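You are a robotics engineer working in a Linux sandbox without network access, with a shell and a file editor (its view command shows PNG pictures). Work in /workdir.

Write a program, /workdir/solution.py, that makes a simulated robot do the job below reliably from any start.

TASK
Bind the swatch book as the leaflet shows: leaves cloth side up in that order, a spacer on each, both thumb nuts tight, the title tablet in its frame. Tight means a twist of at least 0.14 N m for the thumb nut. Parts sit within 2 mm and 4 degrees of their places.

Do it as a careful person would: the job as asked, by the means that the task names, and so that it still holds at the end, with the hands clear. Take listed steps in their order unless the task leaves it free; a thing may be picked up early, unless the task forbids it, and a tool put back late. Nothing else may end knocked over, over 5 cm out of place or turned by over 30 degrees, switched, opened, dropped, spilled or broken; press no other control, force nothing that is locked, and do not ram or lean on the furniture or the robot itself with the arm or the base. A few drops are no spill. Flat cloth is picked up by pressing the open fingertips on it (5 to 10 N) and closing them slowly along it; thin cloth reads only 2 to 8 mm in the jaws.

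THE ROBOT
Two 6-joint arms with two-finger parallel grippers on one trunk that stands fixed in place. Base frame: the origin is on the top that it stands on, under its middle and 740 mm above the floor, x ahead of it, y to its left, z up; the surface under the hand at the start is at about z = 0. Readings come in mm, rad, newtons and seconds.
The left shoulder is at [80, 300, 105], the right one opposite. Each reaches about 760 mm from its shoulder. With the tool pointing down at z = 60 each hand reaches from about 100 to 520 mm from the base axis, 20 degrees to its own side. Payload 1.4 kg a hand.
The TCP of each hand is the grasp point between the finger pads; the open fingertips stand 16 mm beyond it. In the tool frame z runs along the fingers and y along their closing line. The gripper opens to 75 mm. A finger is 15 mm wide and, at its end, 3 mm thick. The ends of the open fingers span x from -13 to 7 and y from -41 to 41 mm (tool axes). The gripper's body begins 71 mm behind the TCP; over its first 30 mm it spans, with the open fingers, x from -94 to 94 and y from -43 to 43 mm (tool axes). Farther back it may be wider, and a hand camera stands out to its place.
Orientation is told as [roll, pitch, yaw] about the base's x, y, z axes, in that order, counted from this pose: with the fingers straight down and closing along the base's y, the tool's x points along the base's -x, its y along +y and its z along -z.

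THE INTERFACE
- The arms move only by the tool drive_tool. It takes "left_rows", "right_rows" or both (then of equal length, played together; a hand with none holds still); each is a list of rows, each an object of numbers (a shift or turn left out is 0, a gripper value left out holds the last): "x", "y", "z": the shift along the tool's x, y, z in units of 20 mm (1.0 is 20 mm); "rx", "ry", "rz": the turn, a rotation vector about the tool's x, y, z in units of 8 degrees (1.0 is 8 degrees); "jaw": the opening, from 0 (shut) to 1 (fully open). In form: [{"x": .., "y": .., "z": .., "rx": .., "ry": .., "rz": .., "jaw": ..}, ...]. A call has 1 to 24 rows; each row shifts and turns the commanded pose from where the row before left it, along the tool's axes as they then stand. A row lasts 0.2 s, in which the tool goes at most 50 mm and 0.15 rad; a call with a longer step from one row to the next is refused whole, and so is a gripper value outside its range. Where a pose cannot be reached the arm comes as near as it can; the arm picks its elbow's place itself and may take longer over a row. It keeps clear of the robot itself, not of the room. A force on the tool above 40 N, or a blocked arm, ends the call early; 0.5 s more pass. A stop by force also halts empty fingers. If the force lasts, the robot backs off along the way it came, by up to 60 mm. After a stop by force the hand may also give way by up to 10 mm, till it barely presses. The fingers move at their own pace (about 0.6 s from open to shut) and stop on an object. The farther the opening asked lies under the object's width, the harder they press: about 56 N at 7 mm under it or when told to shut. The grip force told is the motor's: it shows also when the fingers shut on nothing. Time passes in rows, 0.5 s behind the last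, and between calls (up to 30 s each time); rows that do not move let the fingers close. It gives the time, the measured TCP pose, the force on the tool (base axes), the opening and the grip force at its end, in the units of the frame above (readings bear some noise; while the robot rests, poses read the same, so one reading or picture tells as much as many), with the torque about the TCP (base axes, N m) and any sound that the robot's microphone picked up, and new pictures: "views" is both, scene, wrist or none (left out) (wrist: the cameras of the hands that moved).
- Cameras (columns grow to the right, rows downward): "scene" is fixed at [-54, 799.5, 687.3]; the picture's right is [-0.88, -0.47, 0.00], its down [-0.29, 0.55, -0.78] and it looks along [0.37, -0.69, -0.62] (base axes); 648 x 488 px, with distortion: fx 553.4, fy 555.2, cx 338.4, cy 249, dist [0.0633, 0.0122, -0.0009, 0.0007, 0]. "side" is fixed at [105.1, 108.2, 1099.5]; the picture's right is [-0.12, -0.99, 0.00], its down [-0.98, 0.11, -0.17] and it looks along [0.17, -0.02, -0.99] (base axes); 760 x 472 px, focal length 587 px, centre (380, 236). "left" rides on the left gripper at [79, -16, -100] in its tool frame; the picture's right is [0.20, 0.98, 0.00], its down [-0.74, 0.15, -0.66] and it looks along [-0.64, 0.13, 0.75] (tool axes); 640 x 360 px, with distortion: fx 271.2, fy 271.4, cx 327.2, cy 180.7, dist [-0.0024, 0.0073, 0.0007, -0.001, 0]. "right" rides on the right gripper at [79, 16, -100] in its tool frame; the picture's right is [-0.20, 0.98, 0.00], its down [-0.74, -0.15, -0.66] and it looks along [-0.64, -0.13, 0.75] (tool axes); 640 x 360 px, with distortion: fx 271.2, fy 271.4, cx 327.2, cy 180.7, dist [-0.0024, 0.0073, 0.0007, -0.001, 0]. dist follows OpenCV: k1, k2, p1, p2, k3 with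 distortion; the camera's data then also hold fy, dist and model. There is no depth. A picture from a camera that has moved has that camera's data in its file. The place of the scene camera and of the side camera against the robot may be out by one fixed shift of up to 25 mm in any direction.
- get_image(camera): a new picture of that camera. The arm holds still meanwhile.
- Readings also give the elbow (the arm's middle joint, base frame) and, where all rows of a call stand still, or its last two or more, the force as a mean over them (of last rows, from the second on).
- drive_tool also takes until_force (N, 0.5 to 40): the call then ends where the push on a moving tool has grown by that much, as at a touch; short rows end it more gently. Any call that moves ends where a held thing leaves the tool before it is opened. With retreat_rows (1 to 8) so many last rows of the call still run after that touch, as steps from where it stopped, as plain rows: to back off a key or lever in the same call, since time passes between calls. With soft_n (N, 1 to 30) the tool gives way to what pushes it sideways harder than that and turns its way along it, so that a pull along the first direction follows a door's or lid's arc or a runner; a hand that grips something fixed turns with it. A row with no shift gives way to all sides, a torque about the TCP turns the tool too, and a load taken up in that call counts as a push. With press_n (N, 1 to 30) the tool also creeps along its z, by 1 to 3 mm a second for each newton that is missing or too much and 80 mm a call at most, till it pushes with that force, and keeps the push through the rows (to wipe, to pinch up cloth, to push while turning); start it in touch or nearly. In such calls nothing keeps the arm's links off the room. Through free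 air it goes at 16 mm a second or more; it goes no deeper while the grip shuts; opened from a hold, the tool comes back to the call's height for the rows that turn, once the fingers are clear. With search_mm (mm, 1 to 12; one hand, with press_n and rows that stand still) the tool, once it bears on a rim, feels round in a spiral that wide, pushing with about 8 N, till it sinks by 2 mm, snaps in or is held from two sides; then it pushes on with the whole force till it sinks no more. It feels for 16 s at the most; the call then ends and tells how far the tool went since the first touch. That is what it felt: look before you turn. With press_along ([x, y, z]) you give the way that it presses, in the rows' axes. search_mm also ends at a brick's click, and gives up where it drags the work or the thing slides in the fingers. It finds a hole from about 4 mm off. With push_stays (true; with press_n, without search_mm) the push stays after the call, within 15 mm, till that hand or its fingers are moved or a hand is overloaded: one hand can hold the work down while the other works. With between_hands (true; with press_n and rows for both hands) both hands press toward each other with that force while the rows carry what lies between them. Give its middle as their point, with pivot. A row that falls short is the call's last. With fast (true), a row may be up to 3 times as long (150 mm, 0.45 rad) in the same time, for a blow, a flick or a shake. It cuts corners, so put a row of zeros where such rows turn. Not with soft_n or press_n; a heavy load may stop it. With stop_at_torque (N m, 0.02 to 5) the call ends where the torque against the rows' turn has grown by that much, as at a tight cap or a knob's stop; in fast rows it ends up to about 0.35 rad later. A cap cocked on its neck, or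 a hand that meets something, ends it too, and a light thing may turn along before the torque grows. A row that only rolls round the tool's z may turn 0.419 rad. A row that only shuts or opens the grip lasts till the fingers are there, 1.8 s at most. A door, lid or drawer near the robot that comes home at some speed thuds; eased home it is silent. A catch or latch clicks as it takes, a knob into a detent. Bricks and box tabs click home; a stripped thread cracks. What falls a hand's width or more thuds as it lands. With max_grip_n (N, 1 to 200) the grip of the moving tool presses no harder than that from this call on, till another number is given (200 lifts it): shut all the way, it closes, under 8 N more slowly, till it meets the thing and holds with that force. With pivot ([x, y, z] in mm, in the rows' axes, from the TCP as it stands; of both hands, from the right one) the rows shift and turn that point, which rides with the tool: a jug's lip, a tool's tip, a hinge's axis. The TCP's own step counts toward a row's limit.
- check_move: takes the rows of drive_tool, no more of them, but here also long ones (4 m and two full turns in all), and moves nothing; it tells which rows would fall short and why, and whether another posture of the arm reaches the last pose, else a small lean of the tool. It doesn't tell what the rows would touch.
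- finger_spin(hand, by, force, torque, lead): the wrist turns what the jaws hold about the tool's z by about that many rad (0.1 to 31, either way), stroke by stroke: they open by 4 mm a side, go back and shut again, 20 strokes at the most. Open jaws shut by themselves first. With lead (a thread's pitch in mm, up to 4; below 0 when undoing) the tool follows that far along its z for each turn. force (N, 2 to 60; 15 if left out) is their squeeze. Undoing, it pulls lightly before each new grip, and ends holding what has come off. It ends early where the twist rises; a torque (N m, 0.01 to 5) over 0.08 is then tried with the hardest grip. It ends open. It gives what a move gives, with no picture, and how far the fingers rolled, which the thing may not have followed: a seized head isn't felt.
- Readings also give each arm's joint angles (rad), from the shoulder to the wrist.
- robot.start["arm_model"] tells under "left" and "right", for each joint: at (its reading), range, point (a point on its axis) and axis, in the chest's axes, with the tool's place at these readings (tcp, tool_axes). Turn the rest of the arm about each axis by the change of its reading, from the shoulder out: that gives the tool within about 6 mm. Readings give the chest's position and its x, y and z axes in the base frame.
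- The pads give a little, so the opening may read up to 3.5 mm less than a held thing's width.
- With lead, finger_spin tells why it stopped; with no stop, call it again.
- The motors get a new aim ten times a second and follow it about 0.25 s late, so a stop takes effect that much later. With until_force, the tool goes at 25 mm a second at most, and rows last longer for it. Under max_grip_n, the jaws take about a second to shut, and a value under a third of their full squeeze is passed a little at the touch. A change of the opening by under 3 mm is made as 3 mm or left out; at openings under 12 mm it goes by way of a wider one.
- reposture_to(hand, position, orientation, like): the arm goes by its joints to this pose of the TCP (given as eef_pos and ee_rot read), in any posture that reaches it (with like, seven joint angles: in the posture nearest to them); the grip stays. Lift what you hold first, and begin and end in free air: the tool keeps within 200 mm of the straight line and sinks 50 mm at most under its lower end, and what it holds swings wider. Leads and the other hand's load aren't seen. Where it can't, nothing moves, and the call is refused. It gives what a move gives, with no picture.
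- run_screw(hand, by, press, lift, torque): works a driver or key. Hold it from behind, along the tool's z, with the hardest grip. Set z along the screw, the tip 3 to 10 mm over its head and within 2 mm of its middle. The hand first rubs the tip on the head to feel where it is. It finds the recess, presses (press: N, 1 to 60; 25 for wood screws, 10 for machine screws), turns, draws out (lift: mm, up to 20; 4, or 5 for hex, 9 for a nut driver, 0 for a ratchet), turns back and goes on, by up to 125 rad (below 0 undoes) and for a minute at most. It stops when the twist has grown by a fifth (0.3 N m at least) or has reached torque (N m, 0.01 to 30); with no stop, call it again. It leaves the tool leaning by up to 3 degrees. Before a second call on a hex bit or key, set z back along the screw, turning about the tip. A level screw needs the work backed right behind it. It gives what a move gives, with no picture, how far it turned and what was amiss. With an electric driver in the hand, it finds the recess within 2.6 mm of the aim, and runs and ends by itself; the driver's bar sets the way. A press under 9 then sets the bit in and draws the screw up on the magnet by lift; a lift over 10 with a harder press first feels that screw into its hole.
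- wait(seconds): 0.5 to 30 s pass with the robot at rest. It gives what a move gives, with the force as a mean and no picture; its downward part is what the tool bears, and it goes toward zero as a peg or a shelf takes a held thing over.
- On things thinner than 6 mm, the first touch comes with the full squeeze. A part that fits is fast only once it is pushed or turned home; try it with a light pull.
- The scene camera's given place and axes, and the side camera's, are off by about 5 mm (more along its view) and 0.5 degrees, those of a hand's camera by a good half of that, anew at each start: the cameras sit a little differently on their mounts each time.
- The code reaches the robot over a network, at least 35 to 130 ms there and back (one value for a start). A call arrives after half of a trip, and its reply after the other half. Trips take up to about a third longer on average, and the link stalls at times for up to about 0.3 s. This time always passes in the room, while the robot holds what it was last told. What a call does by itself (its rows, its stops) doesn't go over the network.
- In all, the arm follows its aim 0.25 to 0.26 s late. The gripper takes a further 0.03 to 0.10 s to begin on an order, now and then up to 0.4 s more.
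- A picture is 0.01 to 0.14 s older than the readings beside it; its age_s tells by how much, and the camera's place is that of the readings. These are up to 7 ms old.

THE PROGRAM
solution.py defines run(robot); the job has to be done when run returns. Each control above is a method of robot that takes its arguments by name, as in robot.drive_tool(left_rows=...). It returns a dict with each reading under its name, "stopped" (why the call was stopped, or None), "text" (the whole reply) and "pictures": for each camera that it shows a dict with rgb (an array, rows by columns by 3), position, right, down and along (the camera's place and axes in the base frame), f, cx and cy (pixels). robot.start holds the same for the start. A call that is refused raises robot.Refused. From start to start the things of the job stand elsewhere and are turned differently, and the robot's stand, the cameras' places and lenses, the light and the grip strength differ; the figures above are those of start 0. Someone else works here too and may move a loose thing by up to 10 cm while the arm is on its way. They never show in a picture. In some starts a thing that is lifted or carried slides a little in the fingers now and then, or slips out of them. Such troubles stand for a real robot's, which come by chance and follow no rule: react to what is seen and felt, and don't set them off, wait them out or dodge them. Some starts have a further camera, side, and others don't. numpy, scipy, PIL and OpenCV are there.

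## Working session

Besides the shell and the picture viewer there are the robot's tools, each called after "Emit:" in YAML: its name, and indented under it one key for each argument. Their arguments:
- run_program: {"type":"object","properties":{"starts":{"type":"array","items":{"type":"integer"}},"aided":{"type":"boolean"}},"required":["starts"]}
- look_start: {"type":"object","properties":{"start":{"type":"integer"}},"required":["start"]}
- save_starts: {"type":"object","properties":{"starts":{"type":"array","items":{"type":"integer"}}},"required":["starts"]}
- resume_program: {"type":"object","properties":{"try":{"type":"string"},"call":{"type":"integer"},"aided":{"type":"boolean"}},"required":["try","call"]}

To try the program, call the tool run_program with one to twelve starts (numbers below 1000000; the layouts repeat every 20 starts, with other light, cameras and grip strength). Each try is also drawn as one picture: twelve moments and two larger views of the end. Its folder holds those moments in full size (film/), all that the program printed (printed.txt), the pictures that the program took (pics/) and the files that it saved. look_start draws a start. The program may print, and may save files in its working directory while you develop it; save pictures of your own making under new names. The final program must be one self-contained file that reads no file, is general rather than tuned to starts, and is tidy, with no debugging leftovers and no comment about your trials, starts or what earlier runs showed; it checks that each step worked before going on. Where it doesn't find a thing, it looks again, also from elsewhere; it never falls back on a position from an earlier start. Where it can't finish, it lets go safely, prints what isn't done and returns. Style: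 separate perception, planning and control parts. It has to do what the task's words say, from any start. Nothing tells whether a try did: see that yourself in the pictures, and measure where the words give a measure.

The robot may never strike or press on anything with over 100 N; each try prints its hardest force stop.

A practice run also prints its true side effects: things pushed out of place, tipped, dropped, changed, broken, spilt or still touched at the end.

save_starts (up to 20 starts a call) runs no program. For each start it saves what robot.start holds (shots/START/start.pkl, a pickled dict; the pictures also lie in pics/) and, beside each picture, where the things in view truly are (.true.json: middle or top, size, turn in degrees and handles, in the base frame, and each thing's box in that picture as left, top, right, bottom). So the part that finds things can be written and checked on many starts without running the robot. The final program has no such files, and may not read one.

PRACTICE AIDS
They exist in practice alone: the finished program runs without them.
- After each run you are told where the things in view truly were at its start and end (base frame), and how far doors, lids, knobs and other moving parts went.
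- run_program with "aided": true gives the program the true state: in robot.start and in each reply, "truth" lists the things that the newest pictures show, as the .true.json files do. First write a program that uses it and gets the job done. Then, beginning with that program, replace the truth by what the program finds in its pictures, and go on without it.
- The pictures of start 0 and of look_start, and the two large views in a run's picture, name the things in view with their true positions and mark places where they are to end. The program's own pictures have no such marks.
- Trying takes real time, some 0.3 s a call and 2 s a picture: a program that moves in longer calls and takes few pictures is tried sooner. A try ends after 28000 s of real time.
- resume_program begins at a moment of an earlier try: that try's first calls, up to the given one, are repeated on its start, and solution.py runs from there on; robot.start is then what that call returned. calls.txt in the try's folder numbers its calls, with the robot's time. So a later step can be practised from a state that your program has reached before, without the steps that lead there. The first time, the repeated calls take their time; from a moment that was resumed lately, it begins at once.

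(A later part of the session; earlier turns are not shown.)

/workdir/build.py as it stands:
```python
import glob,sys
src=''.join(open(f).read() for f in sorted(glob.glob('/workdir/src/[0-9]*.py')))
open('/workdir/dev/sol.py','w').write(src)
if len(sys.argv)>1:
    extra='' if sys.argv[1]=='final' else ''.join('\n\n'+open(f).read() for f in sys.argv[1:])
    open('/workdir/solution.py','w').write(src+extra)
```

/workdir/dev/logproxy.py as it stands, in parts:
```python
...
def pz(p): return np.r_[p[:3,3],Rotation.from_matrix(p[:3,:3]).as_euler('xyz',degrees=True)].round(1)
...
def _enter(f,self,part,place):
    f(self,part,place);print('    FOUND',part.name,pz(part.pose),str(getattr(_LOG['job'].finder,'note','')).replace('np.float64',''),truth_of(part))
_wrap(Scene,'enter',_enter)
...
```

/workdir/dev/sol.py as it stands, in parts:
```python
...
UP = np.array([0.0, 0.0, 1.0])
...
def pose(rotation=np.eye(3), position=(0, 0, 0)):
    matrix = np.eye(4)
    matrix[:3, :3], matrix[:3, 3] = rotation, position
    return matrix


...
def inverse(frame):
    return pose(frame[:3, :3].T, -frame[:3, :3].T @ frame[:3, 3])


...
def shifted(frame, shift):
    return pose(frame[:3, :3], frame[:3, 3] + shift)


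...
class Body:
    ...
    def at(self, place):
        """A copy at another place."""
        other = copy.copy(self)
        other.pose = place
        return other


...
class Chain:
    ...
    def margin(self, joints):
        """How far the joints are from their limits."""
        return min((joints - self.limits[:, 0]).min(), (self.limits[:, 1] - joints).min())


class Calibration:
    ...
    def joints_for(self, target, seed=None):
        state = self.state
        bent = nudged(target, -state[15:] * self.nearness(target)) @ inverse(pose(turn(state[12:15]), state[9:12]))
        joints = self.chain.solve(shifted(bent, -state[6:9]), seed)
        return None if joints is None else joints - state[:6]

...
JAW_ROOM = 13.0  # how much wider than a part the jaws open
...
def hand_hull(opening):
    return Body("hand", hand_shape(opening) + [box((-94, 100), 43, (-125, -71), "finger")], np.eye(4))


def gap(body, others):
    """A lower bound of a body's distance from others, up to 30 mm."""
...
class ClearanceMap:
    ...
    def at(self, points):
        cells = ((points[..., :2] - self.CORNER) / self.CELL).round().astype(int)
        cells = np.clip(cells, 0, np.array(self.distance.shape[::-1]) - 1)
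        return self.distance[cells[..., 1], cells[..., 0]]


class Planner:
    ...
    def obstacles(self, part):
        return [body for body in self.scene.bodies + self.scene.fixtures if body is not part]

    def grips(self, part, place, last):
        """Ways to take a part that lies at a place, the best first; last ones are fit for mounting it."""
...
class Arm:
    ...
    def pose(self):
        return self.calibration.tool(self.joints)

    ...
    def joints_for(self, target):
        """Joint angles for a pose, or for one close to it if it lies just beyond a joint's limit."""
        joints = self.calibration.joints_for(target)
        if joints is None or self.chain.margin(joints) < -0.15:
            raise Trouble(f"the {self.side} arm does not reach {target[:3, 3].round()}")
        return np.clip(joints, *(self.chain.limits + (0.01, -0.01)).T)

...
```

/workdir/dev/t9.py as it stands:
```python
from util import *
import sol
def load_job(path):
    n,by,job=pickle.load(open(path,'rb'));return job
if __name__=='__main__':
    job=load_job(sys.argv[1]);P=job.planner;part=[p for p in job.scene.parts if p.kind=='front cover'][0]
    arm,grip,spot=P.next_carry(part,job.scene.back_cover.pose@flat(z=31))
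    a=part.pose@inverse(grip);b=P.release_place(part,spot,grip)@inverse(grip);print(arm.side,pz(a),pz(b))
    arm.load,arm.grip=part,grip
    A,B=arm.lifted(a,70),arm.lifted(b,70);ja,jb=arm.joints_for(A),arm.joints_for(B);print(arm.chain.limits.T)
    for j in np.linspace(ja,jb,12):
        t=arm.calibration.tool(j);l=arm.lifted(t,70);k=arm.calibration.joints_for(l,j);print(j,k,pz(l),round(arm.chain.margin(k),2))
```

```bash
cd /workdir && cp -r src src_ctx8 && python build.py && cat > dev/w1.py <<'E'
from t9 import *
job=load_job('/workdir/runs/027_start57/state_0512.pkl');P=job.planner;sc=job.scene
part=[p for p in sc.parts if p.kind=='front cover'][0]
print(pz(part.pose),pz(sc.board.pose),pz(sc.leaflet.pose),[a.foot for a in job.arms])
for b in sc.bodies: print(b.name,pz(b.pose))
print(job.arms[0].chain.limits.T)
for last in (True,False):
  for grip in P.grips(part,part.pose,last):
    for arm in job.arms:
        tool=part.pose@inverse(grip)
        j=arm.calibration.joints_for(tool);j2=arm.calibration.joints_for(shifted(tool,UP*67))
        hand = hand_hull(part.width + JAW_ROOM).at(shifted(tool, UP * (2.8)))
        gs=sorted((round(gap(hand,[o]),1),o.name) for o in P.obstacles(part))[:2]
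        print(last,arm.side,pz(tool),None if j is None else round(arm.chain.margin(j),2),None if j2 is None else round(arm.chain.margin(j2),2),gs)
E
cd dev && OMP_NUM_THREADS=1 python w1.py | sed 's/np.float64//g' | head -150
```

```text
[473.2   9.3   6.1  -1.2  -0.  -70.7] [329.1  93.6   0.    0.    0.  -86.4] [552.7  34.7   8.6   0.   30.    3.6] [array([ 57.6 , 281.81,  63.88]), array([  91.14, -319.96,   64.43])]
board [329.1  93.6   0.    0.    0.  -86.4]
back cover [329.6  94.9   6.   -0.   -0.  -86.5]
red leaf [328.7  94.3  10.3   0.    0.  -86.1]
yellow leaf [329.4  94.4  15.7   0.    0.  -86.8]
green leaf [329.4  94.5  21.1   0.    0.  -86.4]
blue leaf [329.9  95.   26.5   0.    0.  -86.5]
purple leaf [329.3  95.2  31.9   0.    0.  -86.6]
front cover [473.2   9.3   6.1  -1.2  -0.  -70.7]
spacer [328.5  94.4  12.7   0.    0.  -86.5]
spacer [330.1  94.4  28.9   0.    0.  -86.4]
spacer [329.4  94.4  18.1   0.    0.  -86.2]
spacer [329.7  94.5  23.5   0.    0.  -86.2]
spacer [329.6  94.4  34.3   0.    0.  -86.5]
tablet [452.3 124.7  14.    0.    0.  -86.3]
nut [269.6 117.7   6.    0.    0.    0. ]
nut [ 239.3 -134.     6.     0.     0.     0. ]
[[-2.58 -1.54  0.03 -1.54  0.03 -2.06]
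 [ 3.02  2.06  3.05  1.54  3.11  2.06]]
True left [ 475.2    4.7   22.1 -178.8    0.   109.3] None None [((2.1), 'board'), (30.0, 'back cover')]
True right [ 475.2    4.7   22.1 -178.8    0.   109.3] 0.15 None [((2.1), 'board'), (30.0, 'back cover')]
True left [ 469.6   20.7   22.1 -178.8    0.   109.3] None None [((2.1), 'board'), (30.0, 'back cover')]
True right [ 469.6   20.7   22.1 -178.8    0.   109.3] 0.11 None [((2.1), 'board'), (30.0, 'back cover')]
True left [ 480.8  -11.4   22.2 -178.8    0.   109.3] None None [((2.2), 'board'), (30.0, 'back cover')]
True right [ 480.8  -11.4   22.2 -178.8    0.   109.3] 0.18 None [((2.2), 'board'), (30.0, 'back cover')]
True left [ 475.1    4.9   23.2 -178.7   12.   109.6] 0.28 None [((2.1), 'board'), (30.0, 'back cover')]
True right [ 475.1    4.9   23.2 -178.7   12.   109.6] None None [((2.1), 'board'), (30.0, 'back cover')]
True left [ 469.5   21.    23.2 -178.7   12.   109.6] 0.37 None [((2.1), 'board'), (30.0, 'back cover')]
True right [ 469.5   21.    23.2 -178.7   12.   109.6] None None [((2.1), 'board'), (30.0, 'back cover')]
True left [ 480.8  -11.1   23.2 -178.7   12.   109.6] None None [((2.2), 'board'), (30.0, 'back cover')]
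True right [ 480.8  -11.1   23.2 -178.7   12.   109.6] -0.04 None [((2.2), 'board'), (30.0, 'back cover')]
True left [ 474.8    6.    23.6 -178.7   22.   109.8] 0.62 0.33 [((2.2), 'board'), ((27.0), 'tablet')]
True right [ 474.8    6.    23.6 -178.7   22.   109.8] None None [((2.2), 'board'), ((27.0), 'tablet')]
True left [ 469.2   22.    23.5 -178.7   22.   109.8] 0.66 0.39 [((2.1), 'board'), ((27.0), 'tablet')]
True right [ 469.2   22.    23.5 -178.7   22.   109.8] None None [((2.1), 'board'), ((27.0), 'tablet')]
True left [ 480.4  -10.1   23.6 -178.7   22.   109.8] 0.57 0.24 [((2.2), 'board'), ((28.5), 'tablet')]
True right [ 480.4  -10.1   23.6 -178.7   22.   109.8] None None [((2.2), 'board'), ((28.5), 'tablet')]
False left [ 493.4  -47.2   22.2 -178.8    0.   109.3] None None [((2.2), 'board'), ((22.4), 'leaflet')]
False right [ 493.4  -47.2   22.2 -178.8    0.   109.3] 0.22 -0.13 [((2.2), 'board'), ((22.4), 'leaflet')]
False left [493.4 -47.2  22.2 178.8  -0.  -70.7] None None [((2.2), 'board'), ((23.1), 'leaflet')]
False right [493.4 -47.2  22.2 178.8  -0.  -70.7] 0.07 None [((2.2), 'board'), ((23.1), 'leaflet')]
False left [ 483.5  -18.9   22.2 -178.8    0.   109.3] None None [((2.2), 'board'), ((29.4), 'leaflet')]
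False right [ 483.5  -18.9   22.2 -178.8    0.   109.3] 0.19 None [((2.2), 'board'), ((29.4), 'leaflet')]
False left [483.5 -18.9  22.2 178.8  -0.  -70.7] -0.47 None [((2.2), 'board'), ((29.5), 'leaflet')]
False right [483.5 -18.9  22.2 178.8  -0.  -70.7] None None [((2.2), 'board'), ((29.5), 'leaflet')]
False left [ 503.3  -75.6   22.2 -178.8    0.   109.3] None None [((2.2), 'board'), ((15.4), 'leaflet')]
False right [ 503.3  -75.6   22.2 -178.8    0.   109.3] 0.24 -0.08 [((2.2), 'board'), ((15.4), 'leaflet')]
False left [503.3 -75.6  22.2 178.8  -0.  -70.7] None None [((2.2), 'board'), ((16.0), 'leaflet')]
False right [503.3 -75.6  22.2 178.8  -0.  -70.7] 0.15 None [((2.2), 'board'), ((16.0), 'leaflet')]
False left [ 475.2    4.7   22.1 -178.8    0.   109.3] None None [((2.1), 'board'), (30.0, 'back cover')]
False right [ 475.2    4.7   22.1 -178.8    0.   109.3] 0.15 None [((2.1), 'board'), (30.0, 'back cover')]
False left [475.2   4.7  22.1 178.8  -0.  -70.7] -0.43 -0.43 [((2.1), 'board'), (30.0, 'back cover')]
False right [475.2   4.7  22.1 178.8  -0.  -70.7] None None [((2.1), 'board'), (30.0, 'back cover')]
False left [ 513.2 -103.9   22.2 -178.8    0.   109.3] None None [((2.2), 'board'), ((8.4), 'leaflet')]
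False right [ 513.2 -103.9   22.2 -178.8    0.   109.3] 0.25 -0.06 [((2.2), 'board'), ((8.4), 'leaflet')]
False left [ 513.2 -103.9   22.2  178.8   -0.   -70.7] None None [((2.2), 'board'), ((8.9), 'leaflet')]
False right [ 513.2 -103.9   22.2  178.8   -0.   -70.7] 0.19 None [((2.2), 'board'), ((8.9), 'leaflet')]
False left [ 493.2  -46.5   23.6 -178.7   20.   109.8] None None [((2.2), 'board'), ((24.6), 'leaflet')]
False right [ 493.2  -46.5   23.6 -178.7   20.   109.8] -0.06 None [((2.2), 'board'), ((24.6), 'leaflet')]
False left [493.7 -48.   23.6 178.7  20.  -71.1] None None [((2.2), 'board'), ((16.2), 'leaflet')]
False right [493.7 -48.   23.6 178.7  20.  -71.1] 0.28 -0.11 [((2.2), 'board'), ((16.2), 'leaflet')]
False left [ 483.2  -18.2   23.6 -178.7   20.   109.8] 0.47 None [((2.2), 'board'), (30.0, 'back cover')]
False right [ 483.2  -18.2   23.6 -178.7   20.   109.8] None None [((2.2), 'board'), (30.0, 'back cover')]
False left [483.7 -19.7  23.6 178.7  20.  -71.1] None None [((2.2), 'board'), ((23.2), 'leaflet')]
False right [483.7 -19.7  23.6 178.7  20.  -71.1] 0.27 None [((2.2), 'board'), ((23.2), 'leaflet')]
False left [ 503.1  -74.8   23.6 -178.7   20.   109.8] None None [((2.2), 'board'), ((17.2), 'leaflet')]
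False right [ 503.1  -74.8   23.6 -178.7   20.   109.8] 0.04 None [((2.2), 'board'), ((17.2), 'leaflet')]
False left [503.6 -76.3  23.6 178.7  20.  -71.1] None None [((2.2), 'board'), ((7.6), 'leaflet')]
False right [503.6 -76.3  23.6 178.7  20.  -71.1] 0.28 -0.06 [((2.2), 'board'), ((7.6), 'leaflet')]
False left [ 475.     5.4   23.5 -178.7   20.   109.8] 0.56 0.25 [((2.2), 'board'), (30.0, 'back cover')]
False right [ 475.     5.4   23.5 -178.7   20.   109.8] None None [((2.2), 'board'), (30.0, 'back cover')]
False left [475.5   3.9  23.5 178.7  20.  -71.1] None None [((2.2), 'board'), ((29.0), 'leaflet')]
False right [475.5   3.9  23.5 178.7  20.  -71.1] 0.25 None [((2.2), 'board'), ((29.0), 'leaflet')]
False left [ 513.  -103.1   23.6 -178.7   20.   109.8] None None [((1.8), 'board'), ((9.8), 'leaflet')]
False right [ 513.  -103.1   23.6 -178.7   20.   109.8] 0.11 None [((1.8), 'board'), ((9.8), 'leaflet')]
False left [ 513.5 -104.6   23.6  178.7   20.   -71.1] None None [((2.3), 'board'), ((10.2), 'leaflet')]
False right [ 513.5 -104.6   23.6  178.7   20.   -71.1] 0.27 -0.06 [((2.3), 'board'), ((10.2), 'leaflet')]
False left [ 494.   -48.9   23.  -178.7  -20.   108.9] None None [((2.2), 'board'), ((8.4), 'leaflet')]
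False right [ 494.   -48.9   23.  -178.7  -20.   108.9] 0.36 0.1 [((2.2), 'board'), ((8.4), 'leaflet')]
False left [492.8 -45.6  23.  178.7 -20.  -70.2] -0.47 -0.47 [((2.2), 'board'), ((23.0), 'leaflet')]
False right [492.8 -45.6  23.  178.7 -20.  -70.2] None None [((2.2), 'board'), ((23.0), 'leaflet')]
False left [ 484.   -20.5   23.  -178.7  -20.   108.9] None None [((2.2), 'board'), ((15.4), 'leaflet')]
False right [ 484.   -20.5   23.  -178.7  -20.   108.9] 0.35 0.12 [((2.2), 'board'), ((15.4), 'leaflet')]
False left [482.9 -17.3  23.  178.7 -20.  -70.2] -0.42 -0.42 [((2.2), 'board'), ((29.7), 'leaflet')]
False right [482.9 -17.3  23.  178.7 -20.  -70.2] None None [((2.2), 'board'), ((29.7), 'leaflet')]
False left [ 503.9  -77.2   23.  -178.7  -20.   108.9] None None [((1.4), 'leaflet'), ((2.2), 'board')]
False right [ 503.9  -77.2   23.  -178.7  -20.   108.9] 0.33 0.07 [((1.4), 'leaflet'), ((2.2), 'board')]
False left [502.7 -73.9  23.  178.7 -20.  -70.2] -0.51 -0.51 [((2.2), 'board'), ((16.3), 'leaflet')]
False right [502.7 -73.9  23.  178.7 -20.  -70.2] None None [((2.2), 'board'), ((16.3), 'leaflet')]
False left [ 475.8    3.    23.  -178.7  -20.   108.9] None None [((2.2), 'board'), ((21.2), 'leaflet')]
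False right [ 475.8    3.    23.  -178.7  -20.   108.9] 0.29 0.12 [((2.2), 'board'), ((21.2), 'leaflet')]
False left [474.6   6.3  23.  178.7 -20.  -70.2] -0.38 -0.38 [((2.2), 'board'), ((22.3), 'tablet')]
False right [474.6   6.3  23.  178.7 -20.  -70.2] None None [((2.2), 'board'), ((22.3), 'tablet')]
False left [ 513.8 -105.5   23.  -178.7  -20.   108.9] None None [((-1.3), 'leaflet'), ((2.2), 'board')]
False right [ 513.8 -105.5   23.  -178.7  -20.   108.9] 0.3 0.03 [((-1.3), 'leaflet'), ((2.2), 'board')]
False left [ 512.7 -102.3   23.   178.7  -20.   -70.2] -0.54 -0.54 [((2.2), 'board'), ((9.5), 'leaflet')]
False right [ 512.7 -102.3   23.   178.7  -20.   -70.2] 0.01 None [((2.2), 'board'), ((9.5), 'leaflet')]
False left [ 492.2  -43.8   23.5 -178.6   30.   110. ] 0.72 0.41 [((2.2), 'board'), ((18.1), 'tablet')]
False right [ 492.2  -43.8   23.5 -178.6   30.   110. ] None None [((2.2), 'board'), ((18.1), 'tablet')]
False left [494.6 -50.7  23.5 178.6  30.  -71.4] None None [((2.2), 'board'), ((4.4), 'leaflet')]
False right [494.6 -50.7  23.5 178.6  30.  -71.4] 0.35 0.04 [((2.2), 'board'), ((4.4), 'leaflet')]
False left [ 482.3  -15.5   23.5 -178.6   30.   110. ] 0.8 0.54 [((2.2), 'board'), ((14.4), 'tablet')]
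False right [ 482.3  -15.5   23.5 -178.6   30.   110. ] None None [((2.2), 'board'), ((14.4), 'tablet')]
False left [484.7 -22.4  23.5 178.6  30.  -71.4] None None [((2.2), 'board'), ((11.5), 'leaflet')]
False right [484.7 -22.4  23.5 178.6  30.  -71.4] 0.37 0.05 [((2.2), 'board'), ((11.5), 'leaflet')]
False left [ 502.1  -72.1   23.5 -178.6   30.   110. ] 0.59 None [((2.2), 'board'), ((17.5), 'leaflet')]
False right [ 502.1  -72.1   23.5 -178.6   30.   110. ] -0.15 None [((2.2), 'board'), ((17.5), 'leaflet')]
False left [504.5 -79.   23.5 178.6  30.  -71.4] None None [((0.9), 'leaflet'), ((2.2), 'board')]
False right [504.5 -79.   23.5 178.6  30.  -71.4] 0.32 0.01 [((0.9), 'leaflet'), ((2.2), 'board')]
False left [ 474.     8.1   23.4 -178.6   30.   110. ] 0.85 0.59 [((2.2), 'board'), ((14.4), 'tablet')]
False right [ 474.     8.1   23.4 -178.6   30.   110. ] None None [((2.2), 'board'), ((14.4), 'tablet')]
False left [476.4   1.2  23.5 178.6  30.  -71.4] None None [((2.2), 'board'), ((17.3), 'leaflet')]
False right [476.4   1.2  23.5 178.6  30.  -71.4] 0.38 0.03 [((2.2), 'board'), ((17.3), 'leaflet')]
False left [ 512.  -100.4   23.5 -178.6   30.   110. ] None None [((2.2), 'board'), ((10.1), 'leaflet')]
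False right [ 512.  -100.4   23.5 -178.6   30.   110. ] -0.01 None [((2.2), 'board'), ((10.1), 'leaflet')]
False left [ 514.5 -107.3   23.5  178.6   30.   -71.4] None None [((2.2), 'board'), ((6.8), 'leaflet')]
False right [ 514.5 -107.3   23.5  178.6   30.   -71.4] 0.28 -0.03 [((2.2), 'board'), ((6.8), 'leaflet')]
False left [ 494.9  -51.5   22.6 -178.6  -30.   108.6] None None [((0.7), 'leaflet'), ((2.2), 'board')]
False right [ 494.9  -51.5   22.6 -178.6  -30.   108.6] 0.4 0.16 [((0.7), 'leaflet'), ((2.2), 'board')]
False left [491.9 -43.   22.6 178.6 -30.  -70. ] -0.47 -0.47 [((2.2), 'board'), ((20.3), 'tablet')]
False right [491.9 -43.   22.6 178.6 -30.  -70. ] None None [((2.2), 'board'), ((20.3), 'tablet')]
False left [ 485.   -23.2   22.6 -178.6  -30.   108.6] None None [((2.2), 'board'), ((7.7), 'leaflet')]
False right [ 485.   -23.2   22.6 -178.6  -30.   108.6] 0.4 0.21 [((2.2), 'board'), ((7.7), 'leaflet')]
False left [482.  -14.7  22.6 178.6 -30.  -70. ] -0.43 -0.43 [((2.2), 'board'), ((15.4), 'tablet')]
False right [482.  -14.7  22.6 178.6 -30.  -70. ] None None [((2.2), 'board'), ((15.4), 'tablet')]
False left [ 504.8  -79.8   22.7 -178.6  -30.   108.6] None None [((-1.8), 'leaflet'), ((2.2), 'board')]
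False right [ 504.8  -79.8   22.7 -178.6  -30.   108.6] 0.35 0.11 [((-1.8), 'leaflet'), ((2.2), 'board')]
False left [501.8 -71.3  22.7 178.6 -30.  -70. ] -0.52 -0.52 [((2.2), 'board'), ((15.6), 'leaflet')]
False right [501.8 -71.3  22.7 178.6 -30.  -70. ] None None [((2.2), 'board'), ((15.6), 'leaflet')]
False left [ 476.7    0.4   22.6 -178.6  -30.   108.6] None None [((2.2), 'board'), ((13.6), 'leaflet')]
False right [ 476.7    0.4   22.6 -178.6  -30.   108.6] 0.34 0.24 [((2.2), 'board'), ((13.6), 'leaflet')]
False left [473.7   8.9  22.6 178.6 -30.  -70. ] -0.38 -0.38 [((2.2), 'board'), ((15.3), 'tablet')]
False right [473.7   8.9  22.6 178.6 -30.  -70. ] None None [((2.2), 'board'), ((15.3), 'tablet')]
False left [ 514.7 -108.2   22.7 -178.6  -30.   108.6] None None [((-1.9), 'leaflet'), ((2.2), 'board')]
False right [ 514.7 -108.2   22.7 -178.6  -30.   108.6] 0.29 0.04 [((-1.9), 'leaflet'), ((2.2), 'board')]
False left [511.7 -99.6  22.7 178.6 -30.  -70. ] -0.55 -0.55 [((2.2), 'board'), ((10.0), 'leaflet')]
False right [511.7 -99.6  22.7 178.6 -30.  -70. ] None None [((2.2), 'board'), ((10.0), 'leaflet')]
```

View /workdir/runs/027_start57/film.png

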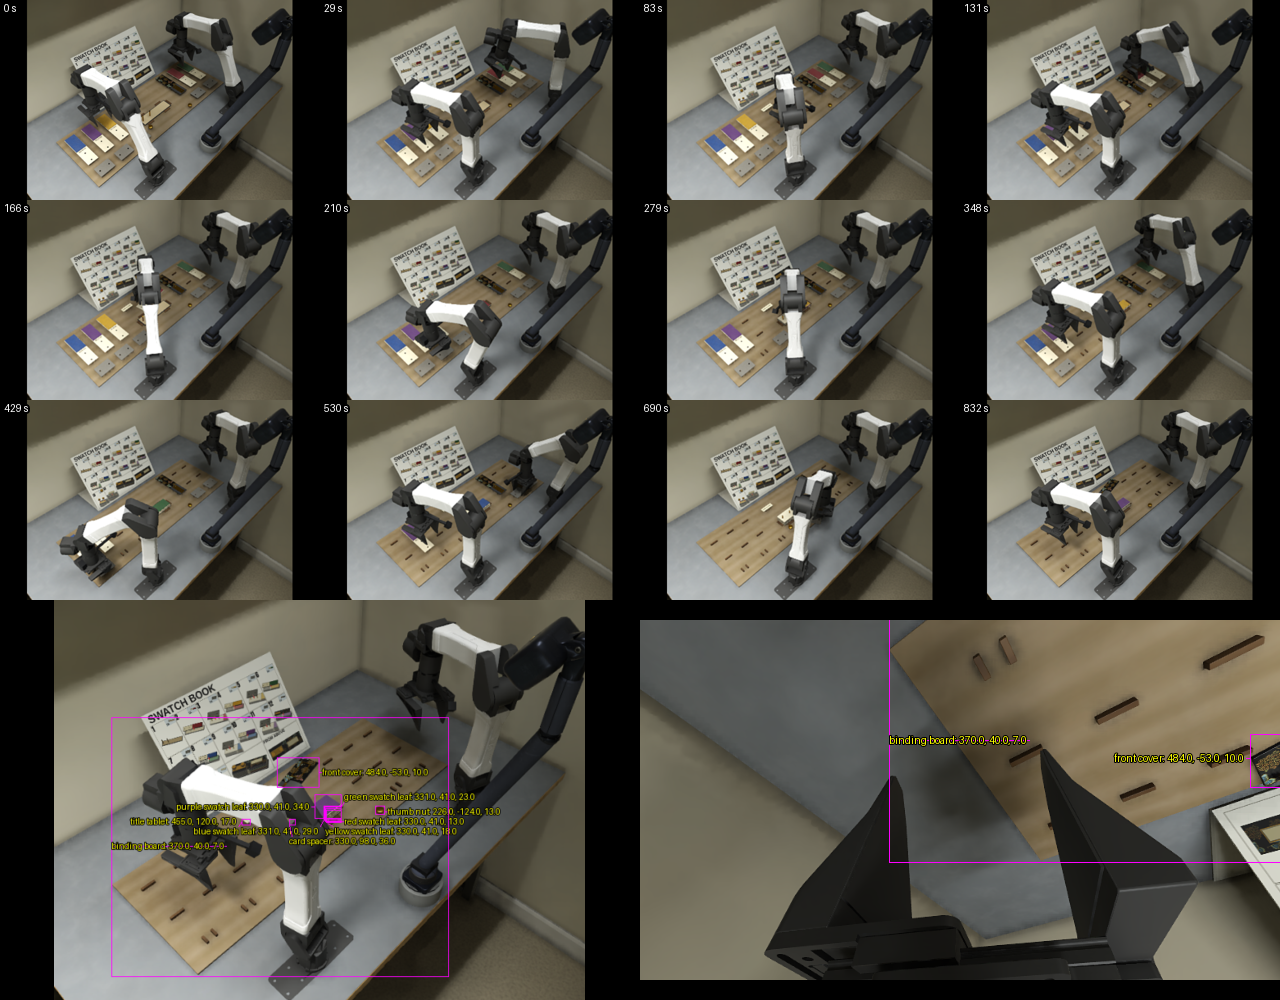

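```bash
cd /workdir && for d in runs/027_*; do echo "== $d $(tail -1 $d/log.txt)"; grep -E "Trying|GONE|STOPPED|Not done" $d/log.txt | cut -c1-60,140-220 | sed 's/innov.*GONE/GONE/' | head -12; done
```

```text
== runs/027_start13 END 806 t 1243.8 cpu 203
== runs/027_start15 END 828 t 1314.7 cpu 242
   STOPPED 155 drive_tool stopped in row 9 (left hand): the 
Trying again: the yellow leaf slipped out of the fingers.
  look 160 l [392. 173. 118.] innov [-0.1  0.4 -0.1  0.1  0.
   STOPPED 419 drive_tool stopped in row 3 (left hand): the 
Trying again: the purple leaf slipped out of the fingers.
Trying again: the tablet is not where it was.
== runs/027_start16 END 808 t 1294.5 cpu 209
== runs/027_start19 END 804 t 1230.4 cpu 218
Trying again: the nut has slid in the fingers.
== runs/027_start21 END 924 t 1490.0 cpu 268
Trying again: the nut has not taken its thread.
Trying again: the nut did not go on.
== runs/027_start23 END 976 t 1525.2 cpu 275
Trying again: the nut did not go on.
Trying again: the nut did not go on.
Trying again: the nut did not go on.
   STOPPED 871 drive_tool stopped in row 9 (left hand): the 
Trying again: the nut slipped out of the fingers.
Trying again: the nut is not where it was.
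Trying again: the nut is not where it was.
Trying again: the nut is not where it was.
Trying again: the nut is not where it was.
Trying again: the nut is not where it was.
Trying again: the nut is not where it was.
Not done: the nut could not be fitted. Still to be fitted: t
== runs/027_start31 END 864 t 1380.5 cpu 245
   STOPPED 219 drive_tool stopped in row 3 (right hand): the
Trying again: the green leaf slipped out of the fingers.
== runs/027_start32 END 799 t 1221.7 cpu 195
== runs/027_start4 END 772 t 1232.6 cpu 213
== runs/027_start46 END 780 t 1239.7 cpu 242
== runs/027_start57 END 513 t 831.9 cpu 187
  look 503 l [414.  38.  60.] innov [-0.1  0.6 -1.1  0.2 -0.
Trying again: the front cover is not where it was.
Trying again: no grip on the front cover is within reach.
Trying again: no grip on the front cover is within reach.
Trying again: no grip on the front cover is within reach.
Trying again: no grip on the front cover is within reach.
Trying again: no grip on the front cover is within reach.
Trying again: no grip on the front cover is within reach.
Trying again: no grip on the front cover is within reach.
Trying again: no grip on the front cover is within reach.
Not done: the front cover could not be fitted. Still to be f
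== runs/027_start8 END 786 t 1200.4 cpu 214
```

```bash
cd /workdir && for d in runs/027_*; do echo "== $d"; awk '/== screw/{p=1} /== seat/{p=0} p' $d/log.txt | grep -E "IS_IN|== screw|Trying" | cut -c1-100 | head -24; done
```

```text
== runs/027_start13
523 == screw left nut t 786.0 [331.3 124.8  42.3   0.    0.  -30.3] 
      IS_IN 535 True [ 0.4 -0.5 -2.3 -0.1  0.1 -0. ]
677 == screw left nut t 1036.5 [333.6  76.9  42.3   0.    0.  -36.8] 
      IS_IN 689 True [ 1.  -0.3 -2.9 -0.2 -0.2  0.2]
== runs/027_start15
567 == screw left nut t 894.0 [331.6 170.1  42.3   0.    0.  -54.9] 
      IS_IN 579 True [ 0.9  0.2 -1.3 -0.3 -0.1 -0.4]
683 == screw left nut t 1083.9 [332.1 122.1  42.3   0.    0.  -32.7] 
      IS_IN 696 True [ 0.9 -0.3 -2.2 -0.2 -0.4 -0.2]
Trying again: the tablet is not where it was.
== runs/027_start16
561 == screw left nut t 870.2 [328.2 117.5  42.3   0.    0.  -34.8] 
      IS_IN 574 True [ 0.3 -0.2 -1.9 -0.  -0.3 -0.3]
694 == screw left nut t 1099.9 [327.8  69.5  42.3   0.    0.  -41.1] 
      IS_IN 706 True [ 0.8 -0.8 -2.5 -0.2 -0.3  0.3]
== runs/027_start19
519 == screw left nut t 784.9 [331.8  73.4  42.3   0.    0.  -68.2] 
      IS_IN 531 True [ 0.2 -0.2 -2.2 -0.1 -0.1 -0.2]
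Trying again: the nut has slid in the fingers.
653 == screw left nut t 1002.8 [333.5  25.4  42.3   0.    0.  -43.8] 
      IS_IN 665 True [ 0.4  0.4 -1.7 -0.1 -0.2  0.2]
== runs/027_start21
535 == screw left nut t 880.6 [331.5  73.8  42.3   0.    0.  -42.4] 
      IS_IN 547 False [ 0.7 -1.  -1.2 -0.1 -0.3 -0. ]
      IS_IN 548 False [ 1.  -0.7 -1.3 -0.2 -0.2 -0. ]
      IS_IN 549 True [ 1.   0.2 -1.2 -0.2 -0.8  0.1]
630 == screw left nut t 1043.5 [329.4  25.8  42.3   0.    0.  -48. ] 
      IS_IN 642 True [ 0.   0.3 -3.1 -0.  -0.2 -0. ]
Trying again: the nut has not taken its thread.
674 == screw left nut t 1111.0 [329.4  25.8  42.3   0.    0.  -47.8] 
      IS_IN 687 False [-1.1  0.5  2.3  0.1 -0.6  0.1]
      IS_IN 688 False [-0.6 -0.2  2.3 -0.  -0.4  0.1]
      IS_IN 689 False [-0.5  0.3  2.4 -0.  -0.4  0.1]
      IS_IN 690 False [-0.4 -0.1  2.3  0.  -0.2  0.1]
      IS_IN 697 False [ 0.  -0.4  1.6  0.2 -0.7  0. ]
      IS_IN 698 False [-0.1 -0.4  1.7  0.1 -0.5  0. ]
      IS_IN 699 False [-0.7 -0.2  1.5  0.1 -0.9  0.1]
      IS_IN 700 False [-0.6 -0.1  1.5  0.1 -0.9  0. ]
      IS_IN 707 False [-0.3 -0.1  1.4  0.2  0.5 -0. ]
      IS_IN 708 False [-0.1 -0.3  1.5  0.2  0.5 -0. ]
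      IS_IN 709 False [-0.1 -0.1  1.4  0.2  0.6 -0. ]
      IS_IN 710 False [-0.1 -0.1  1.4  0.2  0.6 -0. ]
      IS_IN 717 False [ 0.3  0.2  1.6 -0.1 -0.1  0.1]
      IS_IN 718 False [ 0.2  0.4  1.7 -0.1 -0.5  0.1]
      IS_IN 719 False [ 0.2  0.4  1.7 -0.1 -0.5  0.1]
      IS_IN 720 False [ 0.6  0.3  1.4 -0.1 -0.5  0.1]
== runs/027_start23
548 == screw left nut t 845.2 [337.8 129.2  42.3   0.    0.  -91.5] 
      IS_IN 560 False [ 0.2 -0.4 -0.8 -0.2 -0.1 -0.1]
      IS_IN 561 False [ 0.2 -0.3 -0.8 -0.2 -0.1 -0.1]
      IS_IN 562 False [ 0.2 -0.3 -0.8 -0.2 -0.1 -0.1]
      IS_IN 563 False [ 0.2 -0.3 -0.8 -0.2 -0.1 -0.1]
      IS_IN 570 False [-0.  -0.5 -0.5  0.4 -0.2 -0.1]
      IS_IN 571 False [-0.3 -0.3 -0.1  0.6 -0.3 -0. ]
      IS_IN 572 False [-0.3 -0.3 -0.1  0.6 -0.3 -0. ]
      IS_IN 573 False [-0.  -0.5 -0.1  0.9 -0.5 -0. ]
      IS_IN 580 False [ 0.5  2.   0.8  0.4  0.  -0.1]
      IS_IN 581 False [ 0.9  1.8  0.7  0.7 -0.2 -0.1]
      IS_IN 582 False [ 0.9  1.8  0.6  0.7 -0.2 -0.1]
      IS_IN 583 False [ 0.7  1.6  0.8  0.9 -0.3 -0.1]
      IS_IN 590 False [ 1.   0.9 -0.7  0.3 -0.3  0.2]
      IS_IN 591 False [ 0.3  1.4 -0.9  0.4 -0.3  0.2]
      IS_IN 592 False [ 0.3  1.2 -0.6  0.7 -0.7  0.3]
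      IS_IN 593 False [ 0.1  1.1 -0.6  0.7 -0.7  0.3]
      IS_IN 600 False [-1.4 -2.6  1.1 -0.5  0.2  0.1]
      IS_IN 601 False [-0.5 -1.7  1.9 -0.5  0.2  0.1]
      IS_IN 602 False [ 0.9  0.1  2.2 -0.4  0.2  0.1]
      IS_IN 603 False [ 0.9  0.   2.2 -0.4  0.2  0.1]
      IS_IN 610 False [-1.2 -0.4  0.8  0.4 -0.   0. ]
      IS_IN 611 False [-0.5 -0.6  0.6  0.7 -0.2 -0. ]
      IS_IN 612 False [-0.7 -0.9  0.9  0.7 -0.2 -0. ]
== runs/027_start31
592 == screw left nut t 935.3 [329.7  70.1  42.3   0.    0.  -41.5] 
      IS_IN 604 True [ 0.7 -0.  -3.1 -0.1 -0.2  0.1]
746 == screw left nut t 1183.1 [329.3  22.1  42.3   0.    0.  -46.9] 
      IS_IN 758 True [ 0.2  0.3 -2.2 -0.3  0.2 -0.1]
== runs/027_start32
539 == screw left nut t 816.9 [330.2 123.9  42.3   0.    0.  -29.9] 
      IS_IN 552 True [ 0.6 -0.4 -2.  -0.1 -0.1  0.3]
669 == screw left nut t 1019.6 [333.3  76.   42.3   0.    0.  -36.6] 
      IS_IN 682 False [ 0.5 -1.2 -2.5 -0.1 -0.3 -0.2]
      IS_IN 683 True [ 0.3 -0.3 -2.2 -0.1 -0.5 -0.1]
== runs/027_start4
512 == screw left nut t 802.4 [329.2 120.6  42.3   0.    0.  -32.6] 
      IS_IN 524 True [ 0.4 -0.2 -2.2 -0.1 -0.2  0. ]
649 == screw left nut t 1032.2 [330.2  72.6  42.3   0.    0.  -39.2] 
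      IS_IN 661 True [ 0.6  0.  -1.8 -0.1 -0.2  0.1]
== runs/027_start46
542 == screw left nut t 868.7 [325.8 116.3  42.3   0.    0.  -33.5] 
      IS_IN 554 True [ 0.1  0.  -2.3  0.  -0.1  0.1]
657 == screw left nut t 1043.8 [326.9  68.3  42.3   0.    0.  -70.1] 
      IS_IN 670 False [ 1.2  0.7 -3.3  0.2  0.  -0.4]
      IS_IN 671 True [ 0.8  0.7 -3.5  0.3 -0.1 -0.3]
== runs/027_start57
== runs/027_start8
538 == screw left nut t 812.7 [330.6 172.8  42.3   0.    0.  -23.2] 
      IS_IN 551 True [ 0.1  0.  -1.7  0.1  0.  -0.1]
658 == screw left nut t 997.7 [332.5 124.9  42.3   0.    0.  -31.2] 
      IS_IN 670 True [ 1.  -0.1 -2.3 -0.1 -0.2  0.1]
```

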